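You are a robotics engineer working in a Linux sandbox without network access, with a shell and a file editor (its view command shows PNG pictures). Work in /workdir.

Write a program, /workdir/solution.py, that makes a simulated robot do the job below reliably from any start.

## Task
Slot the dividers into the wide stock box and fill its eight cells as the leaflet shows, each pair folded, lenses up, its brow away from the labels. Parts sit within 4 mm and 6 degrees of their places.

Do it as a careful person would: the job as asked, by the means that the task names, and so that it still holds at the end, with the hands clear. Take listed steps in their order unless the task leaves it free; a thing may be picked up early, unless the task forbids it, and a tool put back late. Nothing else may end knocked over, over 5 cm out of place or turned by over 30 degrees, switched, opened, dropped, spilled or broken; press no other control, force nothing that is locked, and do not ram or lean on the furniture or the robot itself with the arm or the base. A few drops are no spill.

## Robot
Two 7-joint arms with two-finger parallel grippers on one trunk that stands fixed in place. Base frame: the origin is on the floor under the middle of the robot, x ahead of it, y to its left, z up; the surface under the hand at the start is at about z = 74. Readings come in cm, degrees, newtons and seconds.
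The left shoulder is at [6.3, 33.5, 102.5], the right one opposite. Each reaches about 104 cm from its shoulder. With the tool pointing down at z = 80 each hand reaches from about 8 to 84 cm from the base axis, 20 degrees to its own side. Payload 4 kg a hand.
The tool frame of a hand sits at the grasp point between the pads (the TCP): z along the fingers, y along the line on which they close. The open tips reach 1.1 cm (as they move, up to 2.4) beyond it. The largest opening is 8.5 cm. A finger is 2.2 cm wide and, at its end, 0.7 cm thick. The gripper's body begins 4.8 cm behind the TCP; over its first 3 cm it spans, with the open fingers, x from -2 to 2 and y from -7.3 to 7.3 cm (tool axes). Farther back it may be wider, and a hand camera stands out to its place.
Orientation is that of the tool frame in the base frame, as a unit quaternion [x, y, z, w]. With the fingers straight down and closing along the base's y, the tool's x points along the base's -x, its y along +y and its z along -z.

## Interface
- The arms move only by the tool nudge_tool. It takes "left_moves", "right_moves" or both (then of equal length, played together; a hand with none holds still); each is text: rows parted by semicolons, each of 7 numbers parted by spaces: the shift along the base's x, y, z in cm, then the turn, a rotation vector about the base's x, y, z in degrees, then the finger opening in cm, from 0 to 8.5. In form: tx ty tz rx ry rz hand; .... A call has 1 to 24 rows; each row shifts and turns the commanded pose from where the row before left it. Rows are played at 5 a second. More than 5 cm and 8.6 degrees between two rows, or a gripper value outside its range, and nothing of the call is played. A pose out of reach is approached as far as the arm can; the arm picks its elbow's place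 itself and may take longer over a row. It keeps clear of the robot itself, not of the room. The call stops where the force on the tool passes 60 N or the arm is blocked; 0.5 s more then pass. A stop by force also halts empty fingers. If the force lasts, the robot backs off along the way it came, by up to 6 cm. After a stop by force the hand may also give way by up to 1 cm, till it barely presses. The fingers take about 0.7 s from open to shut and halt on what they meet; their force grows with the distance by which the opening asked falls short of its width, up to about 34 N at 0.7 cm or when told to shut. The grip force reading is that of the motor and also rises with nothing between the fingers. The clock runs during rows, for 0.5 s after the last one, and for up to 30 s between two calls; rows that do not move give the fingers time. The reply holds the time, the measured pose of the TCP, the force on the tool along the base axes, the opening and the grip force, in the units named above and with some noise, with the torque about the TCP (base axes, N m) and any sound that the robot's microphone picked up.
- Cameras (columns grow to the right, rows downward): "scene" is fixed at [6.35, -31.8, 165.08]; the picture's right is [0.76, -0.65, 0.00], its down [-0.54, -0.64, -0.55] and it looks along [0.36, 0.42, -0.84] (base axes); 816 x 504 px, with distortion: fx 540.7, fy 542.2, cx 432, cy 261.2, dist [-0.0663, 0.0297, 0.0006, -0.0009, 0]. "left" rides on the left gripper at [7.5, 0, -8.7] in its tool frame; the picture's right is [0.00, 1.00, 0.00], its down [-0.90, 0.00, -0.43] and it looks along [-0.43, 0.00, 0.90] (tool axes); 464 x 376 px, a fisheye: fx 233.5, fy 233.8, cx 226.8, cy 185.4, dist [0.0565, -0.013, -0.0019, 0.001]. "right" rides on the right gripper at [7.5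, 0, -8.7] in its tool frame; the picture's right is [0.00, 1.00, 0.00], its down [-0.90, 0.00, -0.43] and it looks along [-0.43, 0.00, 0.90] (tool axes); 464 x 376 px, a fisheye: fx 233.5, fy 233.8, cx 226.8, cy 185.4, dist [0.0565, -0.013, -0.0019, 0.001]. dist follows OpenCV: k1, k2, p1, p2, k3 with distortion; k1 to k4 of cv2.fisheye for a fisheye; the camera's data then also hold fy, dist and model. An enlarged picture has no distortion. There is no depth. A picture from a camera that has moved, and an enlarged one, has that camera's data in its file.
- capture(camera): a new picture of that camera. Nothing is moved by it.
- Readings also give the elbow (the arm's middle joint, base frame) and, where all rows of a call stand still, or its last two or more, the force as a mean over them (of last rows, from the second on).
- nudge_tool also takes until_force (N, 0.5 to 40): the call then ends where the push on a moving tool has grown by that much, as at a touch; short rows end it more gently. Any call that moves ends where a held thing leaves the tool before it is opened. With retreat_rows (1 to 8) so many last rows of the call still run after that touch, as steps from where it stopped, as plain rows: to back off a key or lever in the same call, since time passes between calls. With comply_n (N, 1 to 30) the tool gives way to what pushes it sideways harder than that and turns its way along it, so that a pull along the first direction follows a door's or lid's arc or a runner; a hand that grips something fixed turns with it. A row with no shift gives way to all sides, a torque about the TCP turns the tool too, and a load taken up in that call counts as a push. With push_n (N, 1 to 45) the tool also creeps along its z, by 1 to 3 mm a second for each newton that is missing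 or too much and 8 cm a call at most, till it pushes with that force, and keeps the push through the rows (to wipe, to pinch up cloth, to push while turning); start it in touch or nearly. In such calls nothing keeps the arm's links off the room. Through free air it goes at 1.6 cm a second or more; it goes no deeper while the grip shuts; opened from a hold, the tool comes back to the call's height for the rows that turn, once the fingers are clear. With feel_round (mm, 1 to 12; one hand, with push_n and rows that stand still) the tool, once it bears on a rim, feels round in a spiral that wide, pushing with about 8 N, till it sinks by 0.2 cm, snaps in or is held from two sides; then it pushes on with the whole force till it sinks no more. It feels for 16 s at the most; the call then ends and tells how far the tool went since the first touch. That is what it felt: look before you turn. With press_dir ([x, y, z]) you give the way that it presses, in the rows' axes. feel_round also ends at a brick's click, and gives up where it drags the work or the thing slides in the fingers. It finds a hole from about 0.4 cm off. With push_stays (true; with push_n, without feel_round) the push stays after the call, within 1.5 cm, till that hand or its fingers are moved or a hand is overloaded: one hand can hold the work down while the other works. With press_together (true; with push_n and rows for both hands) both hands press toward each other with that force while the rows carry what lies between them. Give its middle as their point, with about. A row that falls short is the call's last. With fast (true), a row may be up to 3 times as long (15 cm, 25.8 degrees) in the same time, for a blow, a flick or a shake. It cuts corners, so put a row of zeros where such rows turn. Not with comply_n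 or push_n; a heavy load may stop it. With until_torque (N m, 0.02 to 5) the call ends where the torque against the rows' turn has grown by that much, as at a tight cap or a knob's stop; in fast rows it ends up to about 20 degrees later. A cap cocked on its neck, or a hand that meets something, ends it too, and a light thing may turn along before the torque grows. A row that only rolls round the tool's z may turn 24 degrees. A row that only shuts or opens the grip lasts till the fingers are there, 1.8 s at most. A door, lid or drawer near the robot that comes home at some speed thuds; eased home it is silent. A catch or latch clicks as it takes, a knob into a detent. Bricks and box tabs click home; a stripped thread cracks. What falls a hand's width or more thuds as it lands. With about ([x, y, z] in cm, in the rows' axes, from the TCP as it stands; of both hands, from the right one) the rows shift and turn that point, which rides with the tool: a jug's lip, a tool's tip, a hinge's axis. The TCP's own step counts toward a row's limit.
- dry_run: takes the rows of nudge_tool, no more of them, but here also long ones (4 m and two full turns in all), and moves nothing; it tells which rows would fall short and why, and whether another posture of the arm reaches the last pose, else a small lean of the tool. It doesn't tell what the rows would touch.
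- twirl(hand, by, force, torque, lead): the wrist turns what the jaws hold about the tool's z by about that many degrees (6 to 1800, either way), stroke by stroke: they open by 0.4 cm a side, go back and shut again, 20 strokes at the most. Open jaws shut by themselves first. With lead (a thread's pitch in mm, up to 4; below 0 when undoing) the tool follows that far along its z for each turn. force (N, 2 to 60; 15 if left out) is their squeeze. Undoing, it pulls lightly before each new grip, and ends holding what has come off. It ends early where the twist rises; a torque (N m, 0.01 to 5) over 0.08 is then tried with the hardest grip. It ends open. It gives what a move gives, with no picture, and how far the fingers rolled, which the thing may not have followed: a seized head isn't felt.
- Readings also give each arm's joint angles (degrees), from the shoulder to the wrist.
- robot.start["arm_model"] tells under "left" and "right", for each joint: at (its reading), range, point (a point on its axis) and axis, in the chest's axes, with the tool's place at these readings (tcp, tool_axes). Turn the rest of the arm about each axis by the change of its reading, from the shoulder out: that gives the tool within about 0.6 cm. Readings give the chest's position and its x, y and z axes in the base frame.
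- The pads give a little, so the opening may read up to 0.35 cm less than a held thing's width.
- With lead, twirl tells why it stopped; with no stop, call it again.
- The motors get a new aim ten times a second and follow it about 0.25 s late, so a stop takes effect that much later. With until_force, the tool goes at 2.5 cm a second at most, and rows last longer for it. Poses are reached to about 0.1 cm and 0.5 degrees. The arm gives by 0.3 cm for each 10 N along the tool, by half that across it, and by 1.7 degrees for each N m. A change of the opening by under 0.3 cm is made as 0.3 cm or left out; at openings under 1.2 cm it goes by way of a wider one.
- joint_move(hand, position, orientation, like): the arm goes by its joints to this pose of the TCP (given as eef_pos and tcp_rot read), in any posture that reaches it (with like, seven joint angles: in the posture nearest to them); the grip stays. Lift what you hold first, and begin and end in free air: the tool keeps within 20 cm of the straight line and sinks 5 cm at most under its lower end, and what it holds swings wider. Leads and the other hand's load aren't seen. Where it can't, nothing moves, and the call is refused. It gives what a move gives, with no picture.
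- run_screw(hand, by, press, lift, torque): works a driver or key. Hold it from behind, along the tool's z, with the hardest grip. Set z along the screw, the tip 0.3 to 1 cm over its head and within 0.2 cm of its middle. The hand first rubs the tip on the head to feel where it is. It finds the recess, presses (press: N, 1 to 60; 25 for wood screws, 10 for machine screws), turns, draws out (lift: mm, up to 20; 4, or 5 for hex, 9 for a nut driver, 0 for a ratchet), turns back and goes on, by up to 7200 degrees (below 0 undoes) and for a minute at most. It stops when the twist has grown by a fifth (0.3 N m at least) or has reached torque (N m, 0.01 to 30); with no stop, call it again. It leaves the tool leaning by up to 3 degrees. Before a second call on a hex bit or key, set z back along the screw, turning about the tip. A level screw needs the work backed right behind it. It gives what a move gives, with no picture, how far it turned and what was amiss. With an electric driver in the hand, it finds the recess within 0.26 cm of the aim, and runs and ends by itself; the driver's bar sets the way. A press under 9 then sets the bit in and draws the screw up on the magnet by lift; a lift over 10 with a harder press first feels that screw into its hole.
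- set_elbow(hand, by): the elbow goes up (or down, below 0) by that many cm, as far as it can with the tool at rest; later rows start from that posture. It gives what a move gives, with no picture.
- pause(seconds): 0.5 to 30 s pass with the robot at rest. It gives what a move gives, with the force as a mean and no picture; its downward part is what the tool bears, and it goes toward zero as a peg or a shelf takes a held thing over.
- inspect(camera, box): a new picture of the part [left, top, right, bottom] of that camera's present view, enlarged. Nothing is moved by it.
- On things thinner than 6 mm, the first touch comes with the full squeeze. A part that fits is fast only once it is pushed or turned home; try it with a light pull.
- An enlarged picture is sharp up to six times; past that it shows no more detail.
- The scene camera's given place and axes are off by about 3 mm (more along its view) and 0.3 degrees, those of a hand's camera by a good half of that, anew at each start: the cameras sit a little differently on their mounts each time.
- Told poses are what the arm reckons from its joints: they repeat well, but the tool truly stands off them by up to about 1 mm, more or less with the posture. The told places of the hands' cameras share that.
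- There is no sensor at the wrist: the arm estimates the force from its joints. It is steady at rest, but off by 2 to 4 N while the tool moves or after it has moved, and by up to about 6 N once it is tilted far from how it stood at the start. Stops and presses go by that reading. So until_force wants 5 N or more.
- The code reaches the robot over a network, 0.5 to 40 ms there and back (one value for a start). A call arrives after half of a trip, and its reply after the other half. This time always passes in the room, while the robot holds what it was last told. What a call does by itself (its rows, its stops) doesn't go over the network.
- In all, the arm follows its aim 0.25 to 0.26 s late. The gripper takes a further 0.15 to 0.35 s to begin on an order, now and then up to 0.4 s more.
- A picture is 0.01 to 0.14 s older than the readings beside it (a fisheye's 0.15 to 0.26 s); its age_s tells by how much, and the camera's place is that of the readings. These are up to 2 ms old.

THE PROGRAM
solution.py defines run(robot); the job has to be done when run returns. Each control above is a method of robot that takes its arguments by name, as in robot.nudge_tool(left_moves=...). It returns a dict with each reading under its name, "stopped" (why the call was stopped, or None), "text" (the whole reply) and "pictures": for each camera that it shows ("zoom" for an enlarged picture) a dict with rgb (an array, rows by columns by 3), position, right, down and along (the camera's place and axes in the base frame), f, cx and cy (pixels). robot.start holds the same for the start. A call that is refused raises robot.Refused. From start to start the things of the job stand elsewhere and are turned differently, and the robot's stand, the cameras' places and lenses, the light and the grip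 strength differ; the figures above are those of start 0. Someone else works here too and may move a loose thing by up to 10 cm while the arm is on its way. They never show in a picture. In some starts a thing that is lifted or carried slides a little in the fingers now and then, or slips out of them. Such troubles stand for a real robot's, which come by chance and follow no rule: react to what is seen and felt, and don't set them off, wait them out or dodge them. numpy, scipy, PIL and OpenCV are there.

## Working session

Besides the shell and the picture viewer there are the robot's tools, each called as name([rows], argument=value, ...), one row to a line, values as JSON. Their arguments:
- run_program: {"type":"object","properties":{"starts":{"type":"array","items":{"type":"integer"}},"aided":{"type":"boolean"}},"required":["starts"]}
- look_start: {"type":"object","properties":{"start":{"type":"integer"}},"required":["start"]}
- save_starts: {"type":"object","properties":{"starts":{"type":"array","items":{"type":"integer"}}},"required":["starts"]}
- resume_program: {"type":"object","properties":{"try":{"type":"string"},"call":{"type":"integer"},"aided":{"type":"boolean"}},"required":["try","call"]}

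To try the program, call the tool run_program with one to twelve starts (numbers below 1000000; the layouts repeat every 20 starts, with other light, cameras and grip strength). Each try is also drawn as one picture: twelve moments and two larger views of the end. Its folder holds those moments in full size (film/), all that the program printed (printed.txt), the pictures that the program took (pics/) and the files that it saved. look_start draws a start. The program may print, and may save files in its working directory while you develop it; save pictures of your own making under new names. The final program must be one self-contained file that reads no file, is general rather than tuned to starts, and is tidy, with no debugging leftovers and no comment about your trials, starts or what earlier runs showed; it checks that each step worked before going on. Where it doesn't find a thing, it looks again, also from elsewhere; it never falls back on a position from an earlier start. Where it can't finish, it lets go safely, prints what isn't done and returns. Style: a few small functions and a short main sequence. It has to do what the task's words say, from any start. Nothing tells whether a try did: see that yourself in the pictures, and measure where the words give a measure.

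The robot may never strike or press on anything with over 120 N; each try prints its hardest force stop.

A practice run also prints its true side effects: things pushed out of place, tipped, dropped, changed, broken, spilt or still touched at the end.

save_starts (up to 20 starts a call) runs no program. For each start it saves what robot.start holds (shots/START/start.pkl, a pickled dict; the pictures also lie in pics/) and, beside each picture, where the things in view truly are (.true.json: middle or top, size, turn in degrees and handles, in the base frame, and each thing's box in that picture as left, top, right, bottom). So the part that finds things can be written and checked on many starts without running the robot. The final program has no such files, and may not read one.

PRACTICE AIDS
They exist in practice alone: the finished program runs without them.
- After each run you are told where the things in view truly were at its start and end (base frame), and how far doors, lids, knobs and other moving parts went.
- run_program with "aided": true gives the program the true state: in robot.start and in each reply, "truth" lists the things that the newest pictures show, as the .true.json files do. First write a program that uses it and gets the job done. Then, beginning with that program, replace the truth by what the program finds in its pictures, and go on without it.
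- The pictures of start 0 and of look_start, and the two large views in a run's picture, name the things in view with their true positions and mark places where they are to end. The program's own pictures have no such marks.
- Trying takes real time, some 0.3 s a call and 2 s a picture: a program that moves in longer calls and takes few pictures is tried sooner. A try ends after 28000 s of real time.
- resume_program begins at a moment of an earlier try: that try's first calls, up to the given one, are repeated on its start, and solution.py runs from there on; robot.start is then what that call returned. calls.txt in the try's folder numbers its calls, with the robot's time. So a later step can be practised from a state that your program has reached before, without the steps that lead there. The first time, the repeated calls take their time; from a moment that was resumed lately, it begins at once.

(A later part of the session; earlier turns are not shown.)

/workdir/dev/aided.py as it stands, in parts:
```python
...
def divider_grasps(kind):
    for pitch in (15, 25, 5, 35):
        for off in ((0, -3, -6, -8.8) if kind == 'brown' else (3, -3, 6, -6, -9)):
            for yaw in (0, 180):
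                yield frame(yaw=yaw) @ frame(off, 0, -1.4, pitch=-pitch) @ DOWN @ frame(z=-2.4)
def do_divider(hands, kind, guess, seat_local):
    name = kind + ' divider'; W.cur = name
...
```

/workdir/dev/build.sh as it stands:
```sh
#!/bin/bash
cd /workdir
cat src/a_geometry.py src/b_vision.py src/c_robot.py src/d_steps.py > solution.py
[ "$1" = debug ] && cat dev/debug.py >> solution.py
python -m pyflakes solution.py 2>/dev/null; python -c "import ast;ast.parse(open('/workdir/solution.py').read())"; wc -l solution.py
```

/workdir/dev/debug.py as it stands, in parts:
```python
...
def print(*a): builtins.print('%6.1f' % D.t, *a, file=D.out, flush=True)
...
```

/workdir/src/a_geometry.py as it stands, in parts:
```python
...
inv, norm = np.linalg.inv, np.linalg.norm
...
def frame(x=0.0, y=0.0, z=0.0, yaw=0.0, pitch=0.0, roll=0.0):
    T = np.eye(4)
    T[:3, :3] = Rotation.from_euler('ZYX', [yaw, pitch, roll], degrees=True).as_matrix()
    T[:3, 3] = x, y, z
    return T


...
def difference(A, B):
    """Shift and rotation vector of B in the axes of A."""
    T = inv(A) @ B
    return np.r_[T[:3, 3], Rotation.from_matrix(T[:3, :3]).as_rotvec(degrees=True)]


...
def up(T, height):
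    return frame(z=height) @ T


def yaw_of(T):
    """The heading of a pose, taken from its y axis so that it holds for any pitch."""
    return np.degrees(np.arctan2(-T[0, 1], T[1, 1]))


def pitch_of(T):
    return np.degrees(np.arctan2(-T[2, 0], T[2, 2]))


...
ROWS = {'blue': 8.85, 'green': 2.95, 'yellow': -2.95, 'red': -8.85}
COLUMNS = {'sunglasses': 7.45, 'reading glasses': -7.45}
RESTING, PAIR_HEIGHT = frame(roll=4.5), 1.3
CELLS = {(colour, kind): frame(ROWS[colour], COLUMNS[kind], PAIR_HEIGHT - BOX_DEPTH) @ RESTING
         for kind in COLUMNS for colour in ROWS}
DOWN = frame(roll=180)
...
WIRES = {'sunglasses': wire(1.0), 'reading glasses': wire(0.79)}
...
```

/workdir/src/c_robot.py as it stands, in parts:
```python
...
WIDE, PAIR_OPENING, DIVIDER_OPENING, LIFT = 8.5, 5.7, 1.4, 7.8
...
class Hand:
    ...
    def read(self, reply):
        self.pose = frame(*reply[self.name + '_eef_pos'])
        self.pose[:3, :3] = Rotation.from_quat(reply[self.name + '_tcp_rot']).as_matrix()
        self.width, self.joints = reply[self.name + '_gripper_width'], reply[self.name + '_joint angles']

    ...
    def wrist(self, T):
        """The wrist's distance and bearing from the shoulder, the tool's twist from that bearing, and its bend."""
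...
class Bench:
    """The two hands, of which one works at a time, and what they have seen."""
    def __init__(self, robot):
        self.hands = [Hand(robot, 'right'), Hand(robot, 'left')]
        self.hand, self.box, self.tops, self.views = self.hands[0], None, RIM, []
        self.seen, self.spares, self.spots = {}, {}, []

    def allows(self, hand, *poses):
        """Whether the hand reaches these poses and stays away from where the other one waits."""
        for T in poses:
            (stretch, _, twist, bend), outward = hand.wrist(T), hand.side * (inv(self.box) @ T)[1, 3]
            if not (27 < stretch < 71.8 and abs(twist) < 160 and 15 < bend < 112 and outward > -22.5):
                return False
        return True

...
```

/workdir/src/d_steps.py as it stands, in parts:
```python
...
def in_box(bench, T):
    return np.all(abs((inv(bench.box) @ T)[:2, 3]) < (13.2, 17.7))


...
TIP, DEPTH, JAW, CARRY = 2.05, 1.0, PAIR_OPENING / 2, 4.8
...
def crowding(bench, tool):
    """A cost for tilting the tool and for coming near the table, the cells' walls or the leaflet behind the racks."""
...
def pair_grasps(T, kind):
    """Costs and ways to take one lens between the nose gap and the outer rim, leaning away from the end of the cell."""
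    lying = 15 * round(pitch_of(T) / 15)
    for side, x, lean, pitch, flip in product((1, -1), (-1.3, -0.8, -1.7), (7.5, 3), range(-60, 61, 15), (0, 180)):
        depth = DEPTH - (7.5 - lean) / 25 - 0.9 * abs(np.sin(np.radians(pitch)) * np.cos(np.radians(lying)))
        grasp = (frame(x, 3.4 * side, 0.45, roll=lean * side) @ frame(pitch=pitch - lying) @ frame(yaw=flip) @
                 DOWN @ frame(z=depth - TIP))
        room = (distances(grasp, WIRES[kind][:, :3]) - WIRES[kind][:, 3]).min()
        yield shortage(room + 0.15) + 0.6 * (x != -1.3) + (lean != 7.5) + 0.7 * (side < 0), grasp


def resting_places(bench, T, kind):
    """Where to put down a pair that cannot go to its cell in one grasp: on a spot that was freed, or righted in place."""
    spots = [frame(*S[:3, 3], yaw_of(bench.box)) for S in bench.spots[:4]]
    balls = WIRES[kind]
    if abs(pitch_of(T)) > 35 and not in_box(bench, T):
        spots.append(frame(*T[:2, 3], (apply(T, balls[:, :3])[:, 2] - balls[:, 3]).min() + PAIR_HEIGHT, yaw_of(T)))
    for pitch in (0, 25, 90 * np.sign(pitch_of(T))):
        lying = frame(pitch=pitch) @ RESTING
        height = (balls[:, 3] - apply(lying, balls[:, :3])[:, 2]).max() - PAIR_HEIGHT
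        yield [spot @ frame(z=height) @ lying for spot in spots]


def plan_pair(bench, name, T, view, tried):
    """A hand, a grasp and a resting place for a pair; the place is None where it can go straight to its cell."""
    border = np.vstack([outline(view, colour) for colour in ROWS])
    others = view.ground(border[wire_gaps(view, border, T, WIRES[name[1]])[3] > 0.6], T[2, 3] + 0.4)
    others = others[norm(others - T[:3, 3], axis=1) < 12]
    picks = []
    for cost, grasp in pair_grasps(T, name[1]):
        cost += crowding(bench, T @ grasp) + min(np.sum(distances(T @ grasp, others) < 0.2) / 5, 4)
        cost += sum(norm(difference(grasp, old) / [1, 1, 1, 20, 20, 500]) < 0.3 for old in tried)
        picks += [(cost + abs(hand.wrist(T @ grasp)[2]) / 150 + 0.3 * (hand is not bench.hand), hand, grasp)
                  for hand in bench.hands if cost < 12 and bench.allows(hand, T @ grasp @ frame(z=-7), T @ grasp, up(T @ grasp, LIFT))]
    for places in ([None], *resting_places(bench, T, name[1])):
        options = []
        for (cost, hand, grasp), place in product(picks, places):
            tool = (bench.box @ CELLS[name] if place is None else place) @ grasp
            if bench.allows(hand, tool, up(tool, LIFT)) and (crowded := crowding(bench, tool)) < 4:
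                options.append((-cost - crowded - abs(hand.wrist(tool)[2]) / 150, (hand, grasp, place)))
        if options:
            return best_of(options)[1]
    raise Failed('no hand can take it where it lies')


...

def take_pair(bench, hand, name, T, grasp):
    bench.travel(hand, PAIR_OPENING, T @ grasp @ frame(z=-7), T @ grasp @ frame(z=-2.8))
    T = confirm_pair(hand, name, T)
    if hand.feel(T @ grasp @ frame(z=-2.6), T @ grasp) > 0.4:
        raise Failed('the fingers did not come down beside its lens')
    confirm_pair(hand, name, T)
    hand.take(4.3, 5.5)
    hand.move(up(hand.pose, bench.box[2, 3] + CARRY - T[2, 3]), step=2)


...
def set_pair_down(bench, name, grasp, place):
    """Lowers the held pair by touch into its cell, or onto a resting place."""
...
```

```bash
cd /workdir; ls shots/4 shots/4/pics | head -20; cat > dev/plan.py <<'EOF'
import sys, json, glob, pickle
for f in ('a_geometry','b_vision','c_robot','d_steps'): exec(open('/workdir/src/%s.py'%f).read())
class R: pass
def load(n):
    r=R(); r.start=pickle.load(open(f'/workdir/shots/{n}/start.pkl','rb')); b=Bench(r)
    th={}
    for f in glob.glob(f'/workdir/shots/{n}/pics/*.true.json'):
        d=json.load(open(f)); d=d['things'] if isinstance(d,dict) and 'things' in d else d
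        for t in d: th[(t['name'],tuple(t['centre']))]=t
    th=list(th.values()); bx=[t for t in th if t['name']=='wide stock box'][0]
    b.box=frame(*bx['centre'][:2],78.4,(bx['yaw']+45)%90-45)
    return b,th
outline=lambda v,c: np.zeros((1,6))
class V:
    def ground(s,b,z): return np.zeros((0,3))
wire_gaps=lambda *a:[np.zeros(4)]*4
if __name__=='__main__':
  for n in map(int,sys.argv[1:]):
    b,th=load(n); print(n,'box',b.box[:2,3],round(yaw_of(b.box)))
    def look(T,**k):
        got=[]
        b.travel=lambda h,o,tool:got.append((h,tool)); b.glance=lambda:None
        try: b.look(T,**k); h,tool=got[0]; return '%s%d/%d'%(h.name[0],pitch_of(tool@DOWN),h.wrist(tool)[3])
        except Failed: return 'NONE'
    print('  cell looks',[look(b.box@frame(ROWS[c],COLUMNS[k],-1.8)) for c,k in CELLS])
    s=''
    for name in CELLS:
        t=[t for t in th if t['name']==' '.join(name)]
        if not t: s+=' ?'; continue
        t=t[0]; T=frame(*t['centre'],t['yaw']+90)@(RESTING if t['tilt']<20 else frame(pitch=66)@RESTING)
        try:
            h,g,p=plan_pair(b,name,T,V(),[]); b.hand=h
            s+=' | %s %s y%+d p%d b%d,%d%s'%(h.name[0],look(frame(*T[:3,3],yaw_of(b.box))),np.sign(g[1,3]),np.degrees(np.arctan2(g[0,2],-g[2,2])),h.wrist(T@g)[3],h.wrist(b.box@CELLS[name]@g)[3],'' if p is None else ' STAGE')
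        except Failed: s+=' | FAIL'
    print(s)
EOF
python dev/plan.py 0 1 2 3 4 5 6 7 8 9 10 11 12 13 14 15 16 17 18 19
```

```text
shots/4:
pics
start.pkl

shots/4/pics:
000_left.json
000_left.png
000_left.true.json
000_right.json
000_right.png
000_right.true.json
000_scene.json
000_scene.png
000_scene.true.jsonTraceback (most recent call last):
  File "/workdir/dev/plan.py", line 19, in <module>
    b,th=load(n); print(n,'box',b.box[:2,3],round(yaw_of(b.box)))
         ~~~~^^^
  File "/workdir/dev/plan.py", line 10, in load
    th=list(th.values()); bx=[t for t in th if t['name']=='wide stock box'][0]
                             ~~~~~~~~~~~~~~~~~~~~~~~~~~~~~~~~~~~~~~~~~~~~~~^^^
IndexError: list index out of range
```

```bash
cd /workdir; for n in $(seq 0 19); do python -c "
import json,glob
N=set()
for f in glob.glob('shots/$n/pics/*.true.json'):
    d=json.load(open(f)); d=d['things'] if isinstance(d,dict) and 'things' in d else d
    N|={t['name'] for t in d}
print($n,len(N),'wide stock box' in N, sorted(N) if $n==0 else '')
"; done; head -c 700 shots/0/pics/000_scene.true.json
```

```text
0 12 False ['blue reading glasses', 'blue sunglasses', 'brown divider', 'green reading glasses', 'green sunglasses', 'left temple arm', 'red reading glasses', 'red sunglasses', 'right temple arm', 'white divider', 'yellow reading glasses', 'yellow sunglasses']
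1 12 False 
2 12 False 
3 11 False 
4 11 False 
5 12 False 
6 12 False 
7 12 False 
8 12 False 
9 11 False 
10 12 False 
11 12 False 
12 12 False 
13 12 False 
14 12 False 
15 12 False 
16 12 False 
17 12 False 
18 12 False 
19 11 False 
{"time_s": 0.0, "things": [{"name": "brown divider", "centre": [48.0, -24.7, 77.0], "size": [23.9, 0.3, 4.2], "yaw": 0.0, "tilt": 0, "foot_top_z": [74.9, 79.1], "box": [561, 341, 637, 413]}, {"name": "white divider", "centre": [60.1, 13.7, 77.0], "size": [32.9, 0.3, 4.2], "yaw": -90.0, "tilt": 0, "foot_top_z": [74.9, 79.1], "box": [433, 163, 546, 272]}, {"name": "brown divider", "centre": [48.0, -28.2, 77.0], "size": [23.9, 0.3, 4.2], "yaw": 0.0, "tilt": 0, "foot_top_z": [74.9, 79.1], "box": [624, 354, 653, 382]}, {"name": "white divider", "centre": [63.2, 13.7, 77.0], "size": [32.9, 0.3, 4.2], "yaw": -90.0, "tilt": 0, "foot_top_z": [74.9, 79.1], "box": [443, 157, 557, 263]}, {"name": "brown
```

```bash
cd /workdir; python - <<'EOF'
p='dev/plan.py'; s=open(p).read()
s=s.replace("""bx=[t for t in th if t['name']=='wide stock box'][0]
    b.box=frame(*bx['centre'][:2],78.4,(bx['yaw']+45)%90-45)""","""bx=min([t for t in th if t['name']=='white divider'],key=lambda t:t['centre'][0])
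    b.box=frame(*bx['centre'][:2],78.4,(bx['yaw']+45)%90-45)@frame(-14.6)""")
open(p,'w').write(s)
EOF
time python dev/plan.py 0 1 2 3 4 5 6 7 8 9 10 11 12 13 14 15 16 17 18 19
```

```text
0 box [45.5 13.7] 0
  cell looks ['r-13/66', 'r-13/62', 'r-13/59', 'r-13/58', 'r-13/47', 'r-13/44', 'r-13/43', 'r-13/42']
 | l l-13/25 y+1 p0 b34,44 | r r-13/27 y+1 p0 b25,55 | l l1/41 y+1 p0 b17,32 | r r-13/37 y+1 p0 b46,42 | r r-13/25 y+1 p0 b19,46 | l l-13/20 y+1 p0 b27,49 | r r-13/31 y+1 p0 b37,33 | l l-13/32 y+1 p0 b48,40
1 box [50.5 -1.3] 0
  cell looks ['r-13/51', 'r-13/47', 'r-13/44', 'r-13/42', 'r-13/38', 'r-13/34', 'r-13/31', 'r-13/30']
 | l l-13/29 y+1 p0 b45,61 | r r-13/22 y+1 p0 b31,45 | l l-13/18 y+1 p0 b28,49 | r r-13/36 y+1 p0 b53,32 | r r-13/17 y+1 p0 b25,45 | l l-13/23 y+1 p0 b38,71 | r r-13/29 y+1 p0 b43,30 | l l-13/42 y+1 p-15 b42,76
2 box [35.5  3.7] 0
  cell looks ['r-13/48', 'r-13/47', 'r-13/46', 'r-13/47', 'r-13/34', 'r-13/33', 'r-13/33', 'r-13/34']
 | l l-13/17 y+1 p0 b26,42 | r r1/41 y+1 p-15 b36,53 | l l1/44 y+1 p-15 b29,48 | r r-13/25 y+1 p0 b33,24 | r r1/38 y+1 p-15 b29,52 | l l1/40 y+1 p0 b20,51 | r r-13/20 y+1 p0 b25,17 | l l-13/23 y+1 p0 b38,45
3 box [35.5 -1.3] 0
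  cell looks ['r-13/43', 'r-13/42', 'r-13/42', 'r-13/42', 'r-13/30', 'r-13/29', 'r-13/30', 'r-13/31']
 | l l-13/19 y+1 p0 b29,46 | r r1/40 y+1 p0 b15,29 | l l1/38 y+1 p-15 b32,52 | r r-13/23 y+1 p0 b33,19 | r r1/45 y+1 p-15 b29,50 | l l1/41 y+1 p0 b23,57 | r r-13/18 y+1 p0 b25,18 | l l-13/24 y+1 p0 b41,51
4 box [44.51904503 -2.33551069] 12
  cell looks ['r-13/42', 'r-13/38', 'r-13/35', 'r-13/34', 'r-13/32', 'r-13/28', 'r-13/25', 'r-13/23']
 | l l-13/24 y+1 p0 b35,55 | r r-13/22 y+1 p0 b34,39 | l l-13/40 y+1 p0 b22,46 | r r-13/36 y+1 p0 b55,26 | r r-13/17 y+1 p0 b28,42 | l l-13/22 y+1 p0 b30,69 | r r-13/28 y+1 p0 b45,28 | l l-13/38 y+1 p0 b45,61
5 box [50.5 -6.3] 0
  cell looks ['r-13/46', 'r-13/42', 'r-13/39', 'r-13/38', 'r-13/35', 'r-13/31', 'r-13/28', 'r-13/26']
 | l l-13/31 y+1 p0 b48,66 | r r-13/21 y+1 p0 b32,42 | l l-13/21 y+1 p0 b31,53 | r r-13/36 y+1 p0 b54,29 | r r-13/16 y+1 p0 b26,43 | l l-13/25 y+1 p0 b41,79 | r r-13/28 y+1 p0 b44,29 | l l-13/39 y+1 p0 b62,66
6 box [45.5  3.7] 0
  cell looks ['r-13/53', 'r-13/50', 'r-13/47', 'r-13/46', 'r-13/39', 'r-13/36', 'r-13/34', 'r-13/33']
 | l l-13/24 y+1 p0 b37,51 | r r-13/21 y+1 p0 b24,43 | l l1/41 y+1 p0 b20,40 | r r-13/33 y+1 p0 b45,32 | r r-13/34 y+1 p0 b18,40 | l l-13/18 y+1 p0 b30,59 | r r-13/26 y+1 p0 b36,27 | l l-13/31 y+1 p0 b50,50
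7 box [45.5  8.7] 0
  cell looks ['r-13/59', 'r-13/55', 'r-13/53', 'r-13/52', 'r-13/43', 'r-13/40', 'r-13/38', 'r-13/37']
 | l l-13/24 y+1 p0 b35,47 | r r-13/24 y+1 p0 b24,49 | l l1/41 y+1 p0 b18,36 | r r-13/35 y+1 p0 b45,37 | r r-13/22 y+1 p0 b18,43 | l l-13/18 y+1 p0 b28,54 | r r-13/28 y+1 p0 b36,30 | l l-13/31 y+1 p0 b49,45
8 box [45.5  8.7] 0
  cell looks ['r-13/59', 'r-13/55', 'r-13/53', 'r-13/52', 'r-13/43', 'r-13/40', 'r-13/38', 'r-13/37']
 | l l-13/24 y+1 p0 b35,47 | r r-13/24 y+1 p0 b24,49 | l l1/41 y+1 p0 b18,36 | r r-13/35 y+1 p0 b45,37 | r r-13/22 y+1 p0 b18,43 | l l-13/18 y+1 p0 b28,54 | r r-13/28 y+1 p0 b36,30 | l l-13/31 y+1 p0 b49,45
9 box [50.5 -1.3] 0
  cell looks ['r-13/51', 'r-13/47', 'r-13/44', 'r-13/42', 'r-13/38', 'r-13/34', 'r-13/31', 'r-13/30']
 | l l-13/29 y+1 p0 b45,61 | r r-13/22 y+1 p0 b31,45 | l l-13/18 y+1 p0 b28,49 | r r-13/36 y+1 p0 b53,32 | r r-13/17 y+1 p0 b25,45 | l l-13/23 y+1 p0 b38,71 | r r-13/29 y+1 p0 b43,30 | l l-13/37 y+1 p0 b60,59
10 box [45.5 -1.3] 0
  cell looks ['r-13/47', 'r-13/44', 'r-13/42', 'r-13/42', 'r-13/35', 'r-13/32', 'r-13/30', 'r-13/29']
 | l l-13/25 y+1 p0 b39,55 | r r-13/19 y+1 p0 b25,39 | l l1/41 y+1 p0 b23,44 | r r-13/31 y+1 p0 b46,27 | r r1/41 y+1 p0 b19,38 | l l-13/20 y+1 p0 b33,65 | r r-13/25 y+1 p0 b37,25 | l l-13/41 y+1 p0 b81,56
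11 box [55.5 13.7] 0
  cell looks ['l-13/36', 'r-13/71', 'r-13/65', 'r-13/61', 'r-13/55', 'r-13/50', 'r-13/46', 'r-13/44']
 | l l-13/33 y+1 p0 b47,56 | r r-13/32 y+1 p15 b17,57 | l l-13/20 y+1 p0 b27,42 | r r-13/47 y+1 p0 b63,53 | r r-13/28 y+1 p0 b30,62 | l l-13/26 y+1 p0 b39,60 | r r-13/39 y+1 p0 b50,44 | FAIL
12 box [40.5  3.7] 0
  cell looks ['r-13/50', 'r-13/48', 'r-13/47', 'r-13/46', 'r-13/36', 'r-13/34', 'r-13/33', 'r-13/33']
 | l l-13/20 y+1 p0 b32,46 | r r-13/19 y+1 p0 b19,38 | l l1/39 y+1 p-15 b35,53 | r r-13/28 y+1 p0 b39,28 | r r1/39 y+1 p-15 b35,58 | l l-13/27 y+1 p0 b25,55 | r r-13/23 y+1 p0 b30,22 | l l-13/27 y+1 p0 b44,47
13 box [45.5 -1.3] 0
  cell looks ['r-13/47', 'r-13/44', 'r-13/42', 'r-13/42', 'r-13/35', 'r-13/32', 'r-13/30', 'r-13/29']
 | l l-13/25 y+1 p0 b39,55 | r r-13/19 y+1 p0 b25,39 | l l1/41 y+1 p0 b23,44 | r r-13/31 y+1 p0 b46,27 | r r1/41 y+1 p0 b19,38 | l l-13/20 y+1 p0 b33,65 | r r-13/25 y+1 p0 b37,25 | l l-13/32 y+1 p0 b53,56
14 box [35.5  3.7] 0
  cell looks ['r-13/48', 'r-13/47', 'r-13/46', 'r-13/47', 'r-13/34', 'r-13/33', 'r-13/33', 'r-13/34']
 | l l-13/17 y+1 p0 b26,42 | r r1/41 y+1 p-15 b36,53 | l l1/44 y+1 p-15 b29,48 | r r-13/25 y+1 p0 b33,24 | r r1/38 y+1 p-15 b29,52 | l l1/40 y+1 p0 b20,51 | r r-13/20 y+1 p0 b25,17 | l l-13/23 y+1 p0 b38,45
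15 box [49.51904503 -7.33551069] 12
  cell looks ['r-13/41', 'r-13/36', 'r-13/32', 'r-13/30', 'r-13/33', 'r-13/28', 'r-13/24', 'r-13/21']
 | l l-13/29 y+1 p0 b43,65 | r r-13/26 y+1 p0 b41,41 | l l-13/27 y+1 p0 b30,55 | r r-13/41 y+1 p0 b64,27 | r r-13/21 y+1 p0 b35,47 | l l-13/27 y+1 p0 b38,83 | r r-13/33 y+1 p0 b53,33 | l l-13/45 y+1 p0 b62,73
16 box [55.5  3.7] 0
  cell looks ['r-13/61', 'r-13/56', 'r-13/52', 'r-13/49', 'r-13/46', 'r-13/41', 'r-13/38', 'r-13/35']
 | l l-13/33 y+1 p0 b49,63 | r r-13/27 y+1 p0 b36,57 | l l-13/19 y+1 p0 b30,49 | r r-13/43 y+1 p0 b61,41 | r r-13/22 y+1 p0 b29,54 | l l-13/25 y+1 p0 b41,71 | r r-13/34 y+1 p0 b49,38 | l l-13/42 y+1 p0 b66,58
17 box [45.5 -1.3] 0
  cell looks ['r-13/47', 'r-13/44', 'r-13/42', 'r-13/42', 'r-13/35', 'r-13/32', 'r-13/30', 'r-13/29']
 | l l-13/25 y+1 p0 b39,55 | r r-13/19 y+1 p0 b25,39 | l l1/41 y+1 p0 b23,44 | r r-13/31 y+1 p0 b46,27 | r r1/41 y+1 p0 b19,38 | l l-13/20 y+1 p0 b33,65 | r r-13/25 y+1 p0 b37,25 | l l-13/39 y+1 p89 b20,-89 STAGE
18 box [40.5  8.7] 0
  cell looks ['r-13/56', 'r-13/53', 'r-13/52', 'r-13/51', 'r-13/40', 'r-13/38', 'r-13/37', 'r-13/37']
 | l l-13/20 y+1 p0 b30,42 | r r-13/22 y+1 p0 b19,43 | l l1/39 y+1 p-15 b34,50 | r r-13/31 y+1 p0 b39,33 | r r-13/39 y+1 p-15 b35,60 | l l1/43 y+1 p0 b23,50 | r r-13/25 y+1 p0 b30,25 | l l-13/34 y+1 p0 b41,42
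19 box [50.5  8.7] 0
  cell looks ['r-13/63', 'r-13/58', 'r-13/55', 'r-13/53', 'r-13/46', 'r-13/42', 'r-13/39', 'r-13/38']
 | l l-13/28 y+1 p0 b41,53 | r r-13/26 y+1 p0 b30,55 | l l-13/17 y+1 p0 b23,41 | r r-13/39 y+1 p0 b53,41 | r r-13/22 y+1 p0 b24,50 | l l-13/22 y+1 p0 b34,59 | r r-13/32 y+1 p0 b43,35 | l l-13/36 y+1 p0 b56,48
real	0m16.452s
user	0m16.596s
sys	0m0.036s
```

```bash
cd /workdir; cat > dev/t25.py <<'EOF'
import sys; sys.path.insert(0,'/workdir/dev')
from plan import *
for n in (1,4,10,11,15,17,18):
    b,th=load(n); t=[t for t in th if t['name']=='red reading glasses'][0]; print(n,b.box[:2,3],t['centre'],t['yaw']+90,t['tilt'])
    name=('red','reading glasses')
    T=frame(*t['centre'],t['yaw']+90)@(RESTING if t['tilt']<20 else frame(pitch=66)@RESTING)
    h=b.hands[1]
    if n in(11,17):
      for cost,g in pair_grasps(T,name[1]):
        if cost<0.8 and g[0,0]*np.sign(-g[2,2])<5: print('  side %+d pitch %d flip %d'%(np.sign(g[1,3]),np.degrees(np.arctan2(g[0,2],-g[2,2])),g[1,1]>0),'cost %.1f crowd %.1f'%(cost,crowding(b,T@g)),np.round(h.wrist(T@g)),b.allows(h,T@g@frame(z=-7),T@g,up(T@g,LIFT)),'cell crowd %.1f'%crowding(b,b.box@CELLS[name]@g),[b.allows(H,b.box@CELLS[name]@g) for H in b.hands])
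EOF
python dev/t25.py
```

```text
1 [50.5 -1.3] [73.7, 29.6, 75.4] 171.0 6
4 [44.51904503 -2.33551069] [69.5, 32.3, 75.3] -48.0 5
10 [45.5 -1.3] [71.9, 25.0, 75.3] 127.0 5
11 [55.5 13.7] [82.7, 38.0, 75.3] 101.0 5
  side +1 pitch 60 flip 0 cost 0.0 crowd 6.8 [ 86. -17. 118. 116.] False cell crowd 30.4 [False, False]
  side +1 pitch 60 flip 1 cost 0.0 crowd 308.6 [ 86. -17. -62. 116.] False cell crowd 217.7 [False, False]
  side +1 pitch 45 flip 0 cost 0.0 crowd 4.8 [ 85. -13. 114. 113.] False cell crowd 37.0 [False, False]
  side +1 pitch 45 flip 1 cost 0.0 crowd 90.0 [ 85. -13. -66. 113.] False cell crowd 37.0 [False, False]
  side +1 pitch 30 flip 0 cost 0.0 crowd 4.1 [ 83.  -8. 109. 110.] False cell crowd 22.7 [False, False]
  side +1 pitch 30 flip 1 cost 0.0 crowd 4.1 [ 83.  -8. -71. 110.] False cell crowd 22.7 [False, False]
  side +1 pitch 15 flip 0 cost 0.0 crowd 3.3 [ 82.  -3. 104. 108.] False cell crowd 2.8 [True, True]
  side +1 pitch 15 flip 1 cost 0.0 crowd 3.4 [ 82.  -3. -76. 108.] False cell crowd 2.8 [True, True]
  side +1 pitch 0 flip 0 cost 0.0 crowd 2.7 [ 80.   3.  98. 105.] False cell crowd 0.6 [True, True]
  side +1 pitch 0 flip 1 cost 0.0 crowd 2.7 [ 80.   3. -82. 105.] False cell crowd 0.6 [True, True]
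  side +1 pitch -15 flip 0 cost 0.0 crowd 2.8 [ 79.   9.  92. 104.] False cell crowd 1.0 [True, True]
  side +1 pitch -15 flip 1 cost 0.0 crowd 2.8 [ 79.   9. -88. 104.] False cell crowd 1.0 [True, True]
  side +1 pitch -30 flip 0 cost 0.0 crowd 3.1 [ 79.  14.  87. 103.] False cell crowd 3.7 [True, True]
  side +1 pitch -30 flip 1 cost 0.0 crowd 3.1 [ 79.  14. -93. 103.] False cell crowd 3.7 [True, True]
  side +1 pitch 60 flip 0 cost 0.6 crowd 6.8 [ 86. -16. 117. 115.] False cell crowd 37.7 [False, False]
  side +1 pitch 60 flip 1 cost 0.6 crowd 308.6 [ 86. -16. -63. 115.] False cell crowd 217.7 [False, False]
  side +1 pitch 45 flip 0 cost 0.6 crowd 4.8 [ 85. -13. 114. 113.] False cell crowd 32.3 [False, False]
  side +1 pitch 45 flip 1 cost 0.6 crowd 90.0 [ 85. -13. -66. 113.] False cell crowd 32.3 [False, False]
  side +1 pitch 30 flip 0 cost 0.6 crowd 4.0 [ 83.  -8. 109. 110.] False cell crowd 8.7 [False, False]
  side +1 pitch 30 flip 1 cost 0.6 crowd 4.1 [ 83.  -8. -71. 110.] False cell crowd 8.7 [False, False]
  side +1 pitch 15 flip 0 cost 0.6 crowd 3.2 [ 81.  -3. 104. 108.] False cell crowd 1.0 [True, True]
  side +1 pitch 15 flip 1 cost 0.6 crowd 3.4 [ 81.  -3. -76. 108.] False cell crowd 1.0 [True, True]
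  side +1 pitch 0 flip 0 cost 0.6 crowd 2.6 [ 80.   3.  98. 105.] False cell crowd 0.6 [True, True]
  side +1 pitch 0 flip 1 cost 0.6 crowd 2.6 [ 80.   3. -82. 105.] False cell crowd 0.6 [True, True]
  side +1 pitch 60 flip 0 cost 0.6 crowd 6.8 [ 87. -17. 118. 116.] False cell crowd 30.4 [False, False]
  side +1 pitch 60 flip 1 cost 0.6 crowd 308.6 [ 87. -17. -62. 116.] False cell crowd 217.7 [False, False]
  side +1 pitch 45 flip 0 cost 0.6 crowd 4.8 [ 85. -13. 114. 113.] False cell crowd 37.0 [False, False]
  side +1 pitch 45 flip 1 cost 0.6 crowd 90.0 [ 85. -13. -66. 113.] False cell crowd 37.0 [False, False]
  side +1 pitch 30 flip 0 cost 0.6 crowd 4.1 [ 83.  -9. 110. 110.] False cell crowd 36.3 [False, False]
  side +1 pitch 30 flip 1 cost 0.6 crowd 4.1 [ 83.  -9. -70. 110.] False cell crowd 36.3 [False, False]
  side +1 pitch 15 flip 0 cost 0.6 crowd 3.4 [ 82.  -3. 104. 108.] False cell crowd 22.1 [True, True]
  side +1 pitch 15 flip 1 cost 0.6 crowd 3.4 [ 82.  -3. -76. 108.] False cell crowd 22.1 [True, True]
  side +1 pitch 0 flip 0 cost 0.6 crowd 2.8 [ 80.   2.  99. 105.] False cell crowd 1.8 [True, True]
  side +1 pitch 0 flip 1 cost 0.6 crowd 2.8 [ 80.   2. -81. 105.] False cell crowd 1.8 [True, True]
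  side +1 pitch -15 flip 0 cost 0.6 crowd 2.9 [ 79.   8.  93. 104.] False cell crowd 2.1 [True, True]
  side +1 pitch -15 flip 1 cost 0.6 crowd 2.9 [ 79.   8. -87. 104.] False cell crowd 2.1 [True, True]
  side +1 pitch -30 flip 0 cost 0.6 crowd 3.2 [ 78.  14.  87. 103.] False cell crowd 3.4 [True, True]
  side +1 pitch -30 flip 1 cost 0.6 crowd 3.2 [ 78.  14. -93. 103.] False cell crowd 3.4 [True, True]
  side -1 pitch 60 flip 0 cost 0.7 crowd 5.5 [ 89. -16. 117. 108.] False cell crowd 34.0 [False, False]
  side -1 pitch 60 flip 1 cost 0.7 crowd 303.2 [ 89. -16. -63. 108.] False cell crowd 212.3 [False, False]
  side -1 pitch 45 flip 0 cost 0.7 crowd 4.8 [ 85. -13. 114. 103.] False cell crowd 33.3 [False, False]
  side -1 pitch 45 flip 1 cost 0.7 crowd 80.1 [ 85. -13. -66. 103.] False cell crowd 33.3 [False, False]
  side -1 pitch 30 flip 0 cost 0.7 crowd 4.0 [ 83.  -9. 110.  98.] False cell crowd 25.7 [False, False]
  side -1 pitch 30 flip 1 cost 0.7 crowd 4.0 [ 83.  -9. -70.  98.] False cell crowd 25.7 [False, False]
  side -1 pitch 15 flip 0 cost 0.7 crowd 3.3 [ 80.  -3. 104.  94.] False cell crowd 2.6 [True, True]
  side -1 pitch 15 flip 1 cost 0.7 crowd 3.3 [ 80.  -3. -76.  94.] False cell crowd 2.6 [True, True]
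  side -1 pitch 0 flip 0 cost 0.7 crowd 2.6 [79.  3. 98. 91.] False cell crowd 1.1 [True, True]
  side -1 pitch 0 flip 1 cost 0.7 crowd 2.7 [ 79.   3. -82.  91.] False cell crowd 1.1 [True, True]
  side -1 pitch -15 flip 0 cost 0.7 crowd 2.7 [78.  9. 92. 89.] False cell crowd 1.8 [True, True]
  side -1 pitch -15 flip 1 cost 0.7 crowd 3.3 [ 78.   9. -88.  89.] False cell crowd 1.8 [True, True]
  side -1 pitch -30 flip 0 cost 0.7 crowd 2.9 [78. 15. 86. 90.] False cell crowd 11.9 [True, True]
  side -1 pitch -30 flip 1 cost 0.7 crowd 3.9 [ 78.  15. -94.  90.] False cell crowd 2.5 [True, True]
15 [49.51904503 -7.33551069] [72.7, 21.4, 75.3] -19.0 5
17 [45.5 -1.3] [71.0, 31.4, 75.5] -14.0 66
  side +1 pitch 119 flip 0 cost 0.0 crowd 2.7 [ 43.  14. -39. -42.] False cell crowd 1305.5 [False, False]
  side +1 pitch 119 flip 1 cost 0.0 crowd 126.5 [ 43.  14. 141. -42.] False cell crowd 1305.5 [False, False]
  side +1 pitch 104 flip 0 cost 0.0 crowd 1.9 [ 47.   9. -34. -19.] False cell crowd 816.3 [False, False]
  side +1 pitch 104 flip 1 cost 0.0 crowd 1.9 [ 47.   9. 146. -19.] False cell crowd 816.3 [False, False]
  side +1 pitch 89 flip 0 cost 0.0 crowd 1.2 [ 53.   5. -30.  20.] True cell crowd 269.7 [False, False]
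  side +1 pitch 89 flip 1 cost 0.0 crowd 1.2 [ 53.   5. 150.  20.] True cell crowd 595.2 [False, False]
  side +1 pitch 75 flip 0 cost 0.0 crowd 1.1 [ 60.   1. -26.  45.] True cell crowd 81.3 [False, False]
  side +1 pitch 75 flip 1 cost 0.0 crowd 0.5 [ 60.   1. 154.  45.] True cell crowd 434.7 [False, False]
  side +1 pitch 60 flip 0 cost 0.0 crowd 1.2 [ 68.  -2. -23.  74.] True cell crowd 30.4 [False, False]
  side +1 pitch 60 flip 1 cost 0.0 crowd 0.6 [ 68.  -2. 157.  74.] True cell crowd 243.6 [False, False]
  side +1 pitch 45 flip 0 cost 0.0 crowd 2.0 [ 76.  -5. -20. 112.] False cell crowd 37.0 [False, False]
  side +1 pitch 45 flip 1 cost 0.0 crowd 1.5 [ 76.  -5. 160. 112.] False cell crowd 37.0 [False, False]
  side +1 pitch 30 flip 0 cost 0.0 crowd 4.3 [ 83.  -6. -19. 123.] False cell crowd 22.7 [False, True]
  side +1 pitch 30 flip 1 cost 0.0 crowd 4.3 [ 83.  -6. 161. 123.] False cell crowd 22.7 [False, True]
  side +1 pitch 15 flip 0 cost 0.0 crowd 101.1 [ 89.  -7. -18. 134.] False cell crowd 2.8 [False, True]
  side +1 pitch 15 flip 1 cost 0.0 crowd 5.1 [ 89.  -7. 162. 134.] False cell crowd 2.8 [False, True]
  side +1 pitch 0 flip 0 cost 0.0 crowd 314.9 [ 94.  -8. -17. 144.] False cell crowd 0.6 [True, True]
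  side +1 pitch 0 flip 1 cost 0.0 crowd 5.8 [ 94.  -8. 163. 144.] False cell crowd 0.6 [True, True]
  side +1 pitch 119 flip 0 cost 0.6 crowd 2.7 [ 43.  14. -39. -42.] False cell crowd 1305.5 [False, False]
  side +1 pitch 119 flip 1 cost 0.6 crowd 157.5 [ 43.  14. 141. -42.] False cell crowd 1305.5 [False, False]
  side +1 pitch 104 flip 0 cost 0.6 crowd 1.9 [ 47.   9. -34. -19.] False cell crowd 816.3 [False, False]
  side +1 pitch 104 flip 1 cost 0.6 crowd 1.9 [ 47.   9. 146. -19.] False cell crowd 816.3 [False, False]
  side +1 pitch 89 flip 0 cost 0.6 crowd 1.2 [ 53.   5. -30.  20.] True cell crowd 269.7 [False, False]
  side +1 pitch 89 flip 1 cost 0.6 crowd 1.2 [ 53.   5. 150.  20.] True cell crowd 595.2 [False, False]
  side +1 pitch 75 flip 0 cost 0.6 crowd 1.1 [ 61.   1. -26.  45.] True cell crowd 81.3 [False, False]
  side +1 pitch 75 flip 1 cost 0.6 crowd 0.5 [ 61.   1. 154.  45.] True cell crowd 434.7 [False, False]
  side +1 pitch 45 flip 0 cost 0.6 crowd 2.0 [ 76.  -5. -20. 111.] False cell crowd 32.3 [False, False]
  side +1 pitch 45 flip 1 cost 0.6 crowd 1.5 [ 76.  -5. 160. 111.] False cell crowd 32.3 [False, False]
  side +1 pitch 30 flip 0 cost 0.6 crowd 4.3 [ 83.  -6. -19. 123.] False cell crowd 8.7 [False, True]
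  side +1 pitch 30 flip 1 cost 0.6 crowd 4.3 [ 83.  -6. 161. 123.] False cell crowd 8.7 [False, True]
  side +1 pitch 15 flip 0 cost 0.6 crowd 132.1 [ 89.  -7. -18. 133.] False cell crowd 1.0 [False, True]
  side +1 pitch 15 flip 1 cost 0.6 crowd 5.1 [ 89.  -7. 162. 133.] False cell crowd 1.0 [False, True]
  side +1 pitch 0 flip 0 cost 0.6 crowd 345.9 [ 94.  -8. -17. 143.] False cell crowd 0.6 [True, True]
  side +1 pitch 0 flip 1 cost 0.6 crowd 7.8 [ 94.  -8. 163. 143.] False cell crowd 0.6 [True, True]
  side +1 pitch 119 flip 0 cost 0.6 crowd 2.7 [ 43.  15. -40. -42.] False cell crowd 1305.5 [False, False]
  side +1 pitch 119 flip 1 cost 0.6 crowd 101.6 [ 43.  15. 140. -42.] False cell crowd 1305.5 [False, False]
  side +1 pitch 104 flip 0 cost 0.6 crowd 1.9 [ 47.   9. -34. -18.] False cell crowd 816.3 [False, False]
  side +1 pitch 104 flip 1 cost 0.6 crowd 1.9 [ 47.   9. 146. -18.] False cell crowd 816.3 [False, False]
  side +1 pitch 89 flip 0 cost 0.6 crowd 1.2 [ 53.   5. -30.  21.] True cell crowd 269.7 [False, False]
  side +1 pitch 89 flip 1 cost 0.6 crowd 1.2 [ 53.   5. 150.  21.] True cell crowd 595.2 [False, False]
  side +1 pitch 75 flip 0 cost 0.6 crowd 1.1 [ 60.   1. -26.  45.] True cell crowd 81.3 [False, False]
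  side +1 pitch 75 flip 1 cost 0.6 crowd 0.5 [ 60.   1. 154.  45.] True cell crowd 434.7 [False, False]
  side +1 pitch 60 flip 0 cost 0.6 crowd 1.2 [ 68.  -2. -23.  74.] True cell crowd 30.4 [False, False]
  side +1 pitch 60 flip 1 cost 0.6 crowd 0.4 [ 68.  -2. 157.  74.] True cell crowd 243.6 [False, False]
  side +1 pitch 45 flip 0 cost 0.6 crowd 2.0 [ 75.  -5. -20. 112.] False cell crowd 37.0 [False, False]
  side +1 pitch 45 flip 1 cost 0.6 crowd 1.5 [ 75.  -5. 160. 112.] False cell crowd 37.0 [False, False]
  side +1 pitch 30 flip 0 cost 0.6 crowd 4.3 [ 82.  -6. -19. 123.] False cell crowd 36.3 [False, True]
  side +1 pitch 30 flip 1 cost 0.6 crowd 4.3 [ 82.  -6. 161. 123.] False cell crowd 36.3 [False, True]
  side +1 pitch 15 flip 0 cost 0.6 crowd 76.2 [ 89.  -7. -18. 134.] False cell crowd 22.1 [False, True]
  side +1 pitch 15 flip 1 cost 0.6 crowd 5.1 [ 89.  -7. 162. 134.] False cell crowd 22.1 [False, True]
  side +1 pitch 0 flip 0 cost 0.6 crowd 290.0 [ 94.  -8. -17. 144.] False cell crowd 1.8 [True, True]
  side +1 pitch 0 flip 1 cost 0.6 crowd 5.8 [ 94.  -8. 163. 144.] False cell crowd 1.8 [True, True]
  side -1 pitch 119 flip 0 cost 0.7 crowd 2.7 [ 38.   0. -12. -47.] False cell crowd 1317.5 [False, False]
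  side -1 pitch 119 flip 1 cost 0.7 crowd 129.1 [ 38.   0. 168. -47.] False cell crowd 1317.5 [False, False]
  side -1 pitch 104 flip 0 cost 0.7 crowd 1.9 [ 44.  -1. -10. -17.] False cell crowd 818.1 [False, False]
  side -1 pitch 104 flip 1 cost 0.7 crowd 1.9 [ 44.  -1. 170. -17.] False cell crowd 818.1 [False, False]
  side -1 pitch 89 flip 0 cost 0.7 crowd 1.2 [51. -2. -9. 16.] True cell crowd 260.1 [False, False]
  side -1 pitch 89 flip 1 cost 0.7 crowd 1.2 [ 51.  -2. 171.  16.] False cell crowd 597.8 [False, False]
  side -1 pitch 75 flip 0 cost 0.7 crowd 1.5 [59. -4. -8. 44.] True cell crowd 73.2 [False, False]
  side -1 pitch 75 flip 1 cost 0.7 crowd 0.5 [ 59.  -4. 172.  44.] False cell crowd 433.9 [False, False]
  side -1 pitch 60 flip 0 cost 0.7 crowd 2.0 [67. -5. -7. 74.] True cell crowd 34.0 [False, False]
  side -1 pitch 60 flip 1 cost 0.7 crowd 0.3 [ 67.  -5. 173.  74.] False cell crowd 238.8 [False, False]
  side -1 pitch 45 flip 0 cost 0.7 crowd 2.9 [ 75.  -5.  -6. 114.] False cell crowd 33.3 [False, False]
  side -1 pitch 45 flip 1 cost 0.7 crowd 2.2 [ 75.  -5. 174. 114.] False cell crowd 33.3 [False, False]
  side -1 pitch 30 flip 0 cost 0.7 crowd 4.2 [ 83.  -6.  -5. 126.] False cell crowd 25.7 [False, True]
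  side -1 pitch 30 flip 1 cost 0.7 crowd 4.2 [ 83.  -6. 175. 126.] False cell crowd 25.7 [False, True]
  side -1 pitch 15 flip 0 cost 0.7 crowd 90.5 [ 89.  -6.  -5. 137.] False cell crowd 2.6 [True, True]
  side -1 pitch 15 flip 1 cost 0.7 crowd 5.1 [ 89.  -6. 175. 137.] False cell crowd 2.6 [True, True]
  side -1 pitch 0 flip 0 cost 0.7 crowd 305.6 [ 94.  -7.  -5. 148.] False cell crowd 1.1 [True, True]
  side -1 pitch 0 flip 1 cost 0.7 crowd 5.8 [ 94.  -7. 175. 148.] False cell crowd 1.1 [True, True]
18 [40.5  8.7] [65.9, 36.5, 75.6] -40.0 7
```

```bash
cd /workdir; python - <<'EOF'
p='/workdir/src/d_steps.py'; s=open(p).read()
s=s.replace("""    for side, x, lean, pitch, flip in product((1, -1), (-1.3, -0.8, -1.7), (7.5, 3), range(-60, 61, 15), (0, 180)):
        depth = DEPTH - (7.5 - lean) / 25 - 0.9 * abs(np.sin(np.radians(pitch)) * np.cos(np.radians(lying)))
""","""    for side, x, lean, pitch, flip in product((1, -1), (-1.3, -0.8, -1.7), (7.5, 3, -12), range(-60, 61, 15), (0, 180)):
        depth = 0.55 + abs(lean + 3) / 23 - 0.9 * abs(np.sin(np.radians(pitch)) * np.cos(np.radians(lying)))
""")
s=s.replace("    for pitch in (0, 25, 90 * np.sign(pitch_of(T))):","    for pitch in (0, 25 * np.sign(pitch_of(T))) if abs(pitch_of(T)) < 135 else (90, -90, 105):")
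s=s.replace("""            take_pair(bench, hand, name, T, grasp)
            set_pair_down(bench, name, grasp, place)
            bench.spots = [S for S in bench.spots if place is None or norm(difference(S, place)[:2]) > 4]
            if not in_box(bench, T) and abs(pitch_of(T)) < 10:
                bench.spots.append(T)
""","""            if not in_box(bench, T):
                bench.spots.setdefault(name, T)
            take_pair(bench, hand, name, T, grasp)
            set_pair_down(bench, name, grasp, place)
""")
s=s.replace("""def resting_places(bench, T, kind):""","def resting_places(bench, name, T):")
s=s.replace("""    spots = [frame(*S[:3, 3], yaw_of(bench.box)) for S in bench.spots[:4]]
    balls = WIRES[kind]
""","""    others = [S for other, S in bench.seen.items() if other != name and not in_box(bench, S)]
    spots = [frame(*S[:3, 3], yaw_of(bench.box)) for S in bench.spots.values()
             if abs(pitch_of(S)) < 10 and all(norm(difference(S, other)[:2] / (6, 15)) > 1 for other in others)][:4]
    balls = WIRES[name[1]]
""")
s=s.replace("resting_places(bench, T, name[1])","resting_places(bench, name, T)")
open(p,'w').write(s)
p='/workdir/src/c_robot.py'; s=open(p).read()
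s=s.replace("self.seen, self.spares, self.spots = {}, {}, []","self.seen, self.spares, self.spots = {}, {}, {}")
open(p,'w').write(s)
p='/workdir/dev/plan.py'; s=open(p).read()
s=s.replace("h,g,p=plan_pair(b,name,T,V(),[]); b.hand=h","h,g,p=plan_pair(b,name,T,V(),[]); b.hand=h; b.spots[name]=T")
s=s.replace("'' if p is None else ' STAGE')","'' if p is None else ' STAGE %s p%d b%d'%((inv(b.box)@p)[:2,3].round(),pitch_of(p),h.wrist(p@g)[3]))")
open(p,'w').write(s)
EOF
python dev/plan.py 11 17 | grep -v 'cell looks'; dev/build.sh debug
```

```text
11 box [55.5 13.7] 0
 | l l-13/33 y+1 p0 b47,56 | r r-13/32 y+1 p15 b17,57 | l l-13/20 y+1 p0 b27,42 | r r-13/47 y+1 p0 b63,53 | r r-13/28 y+1 p0 b30,62 | l l-13/26 y+1 p0 b39,60 | r r-13/39 y+1 p0 b50,44 | l l-13/56 y+1 p0 b64,30 STAGE [ 9. 27.] p0 b54
17 box [45.5 -1.3] 0
 | l l-13/25 y+1 p0 b39,55 | r r-13/19 y+1 p0 b25,39 | l l1/41 y+1 p0 b23,44 | r r-13/31 y+1 p0 b46,27 | r r1/41 y+1 p0 b19,38 | l l-13/20 y+1 p0 b33,65 | r r-13/25 y+1 p0 b37,25 | FAIL
1067 solution.py
```

```bash
cd /workdir; cat > dev/t25.py <<'EOF'
import sys; sys.path.insert(0,'/workdir/dev')
from plan import *
b,th=load(17); t=[t for t in th if t['name']=='red reading glasses'][0]
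name=('red','reading glasses')
T=frame(*t['centre'],t['yaw']+90)@frame(pitch=66)@RESTING
h=b.hands[1]; b.spots={1:b.box@frame(9,27,-2.2)@RESTING,2:b.box@frame(-5,27,-2.2)@RESTING}
print(pitch_of(T))
for cost,g in pair_grasps(T,name[1]):
    if cost<0.1 and b.allows(h,T@g@frame(z=-7),T@g,up(T@g,LIFT)):
        print('side %+d pitch %d flip %d'%(np.sign(g[1,3]),np.degrees(np.arctan2(g[0,2],-g[2,2])),g[1,1]>0),'cost %.1f crowd %.1f'%(cost,crowding(b,T@g)),np.round(h.wrist(T@g)))
        for pl in resting_places(b,name,T):
            for p in pl: print('    ',round(pitch_of(p)),p[:3,3].round(1),np.round(h.wrist(p@g)),b.allows(h,p@g,up(p@g,LIFT)),'%.1f'%crowding(b,p@g))
EOF
python dev/t25.py
```

```text
66.06566197671525
side +1 pitch 89 flip 0 cost 0.0 crowd 1.2 [ 53.   5. -30.  20.]
     0 [54.5 25.7 76.3] [  30.  -17.   17. -143.] False 289.4
     0 [40.5 25.7 76.3] [ 26. -82.  82. -98.] False 289.4
     0 [71.  31.4 75.1] [ 45.  19. -37. -99.] False 368.6
     25 [54.5 25.7 76.6] [  22.  -14.    9. -108.] False 3.2
     25 [40.5 25.7 76.6] [  13.  -47.   42. -137.] False 3.2
     25 [71.  31.4 75.4] [ 40.  16. -39. -63.] False 9.6
side +1 pitch 89 flip 1 cost 0.0 crowd 1.2 [ 53.   5. 150.  20.]
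     0 [54.5 25.7 76.3] [  30.  -17. -163. -143.] False 614.9
     0 [40.5 25.7 76.3] [ 26. -82. -98. -98.] False 614.9
     0 [71.  31.4 75.1] [ 45.  19. 143. -99.] False 694.1
     25 [54.5 25.7 76.6] [  22.  -14. -171. -108.] False 262.0
     25 [40.5 25.7 76.6] [  13.  -47. -138. -137.] False 262.0
     25 [71.  31.4 75.4] [ 40.  16. 141. -63.] False 341.1
side +1 pitch 75 flip 0 cost 0.0 crowd 1.1 [ 60.   1. -26.  45.]
     0 [54.5 25.7 76.3] [  24.  -21.   21. -123.] False 101.2
     0 [40.5 25.7 76.3] [  18.  -73.   73. -103.] False 101.2
     0 [71.  31.4 75.1] [ 40.  15. -34. -82.] False 180.3
     25 [54.5 25.7 76.6] [ 24. -15.  10. -68.] False 2.5
     25 [40.5 25.7 76.6] [  11.  -36.   31. -125.] False 2.5
     25 [71.  31.4 75.4] [ 42.  10. -34. -38.] False 2.5
side +1 pitch 75 flip 1 cost 0.0 crowd 0.5 [ 60.   1. 154.  45.]
     0 [54.5 25.7 76.3] [  24.  -21. -159. -123.] False 454.5
     0 [40.5 25.7 76.3] [  18.  -73. -107. -103.] False 454.5
     0 [71.  31.4 75.1] [ 40.  15. 146. -82.] False 533.6
     25 [54.5 25.7 76.6] [  24.  -15. -170.  -68.] False 53.1
     25 [40.5 25.7 76.6] [  11.  -36. -149. -125.] False 53.1
     25 [71.  31.4 75.4] [ 42.  10. 146. -38.] False 132.2
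side +1 pitch 60 flip 0 cost 0.0 crowd 1.2 [ 68.  -2. -23.  74.]
     0 [54.5 25.7 76.3] [ 23. -22.  22. -93.] False 3.0
     0 [40.5 25.7 76.3] [  14.  -56.   56. -114.] False 3.0
     0 [71.  31.4 75.1] [ 39.  11. -29. -59.] False 32.3
     25 [54.5 25.7 76.6] [ 30. -15.  10. -31.] False 1.8
     25 [40.5 25.7 76.6] [ 17. -28.  23. -57.] False 1.8
     25 [71.  31.4 75.4] [ 46.   5. -28. -10.] False 1.8
side +1 pitch 60 flip 1 cost 0.0 crowd 0.6 [ 68.  -2. 157.  74.]
     0 [54.5 25.7 76.3] [  23.  -22. -158.  -93.] False 263.5
     0 [40.5 25.7 76.3] [  14.  -56. -124. -114.] False 263.5
     0 [71.  31.4 75.1] [ 39.  11. 151. -59.] False 342.6
     25 [54.5 25.7 76.6] [  30.  -15. -170.  -31.] False 1.8
     25 [40.5 25.7 76.6] [  17.  -28. -157.  -57.] False 1.8
     25 [71.  31.4 75.4] [ 46.   5. 152. -10.] False 1.8
```

```bash
cd /workdir; python - <<'EOF'
p='/workdir/src/d_steps.py'; s=open(p).read()
s=s.replace("""        yield [spot @ frame(z=height) @ lying for spot in spots]
""","""        for yaw in (0, 180):
            yield [spot @ frame(z=height, yaw=yaw) @ lying for spot in spots]
""")
open(p,'w').write(s)
EOF
python dev/plan.py 11 17 | grep -v 'cell looks'; dev/build.sh debug
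```

```text
11 box [55.5 13.7] 0
 | l l-13/33 y+1 p0 b47,56 | r r-13/32 y+1 p15 b17,57 | l l-13/20 y+1 p0 b27,42 | r r-13/47 y+1 p0 b63,53 | r r-13/28 y+1 p0 b30,62 | l l-13/26 y+1 p0 b39,60 | r r-13/39 y+1 p0 b50,44 | l l-13/56 y+1 p0 b64,30 STAGE [ 9. 27.] p0 b54
17 box [45.5 -1.3] 0
 | l l-13/25 y+1 p0 b39,55 | r r-13/19 y+1 p0 b25,39 | l l1/41 y+1 p0 b23,44 | r r-13/31 y+1 p0 b46,27 | r r1/41 y+1 p0 b19,38 | l l-13/20 y+1 p0 b33,65 | r r-13/25 y+1 p0 b37,25 | l l-13/39 y+1 p60 b73,-62 STAGE [ 8. 27.] p25 b98
1068 solution.py
```

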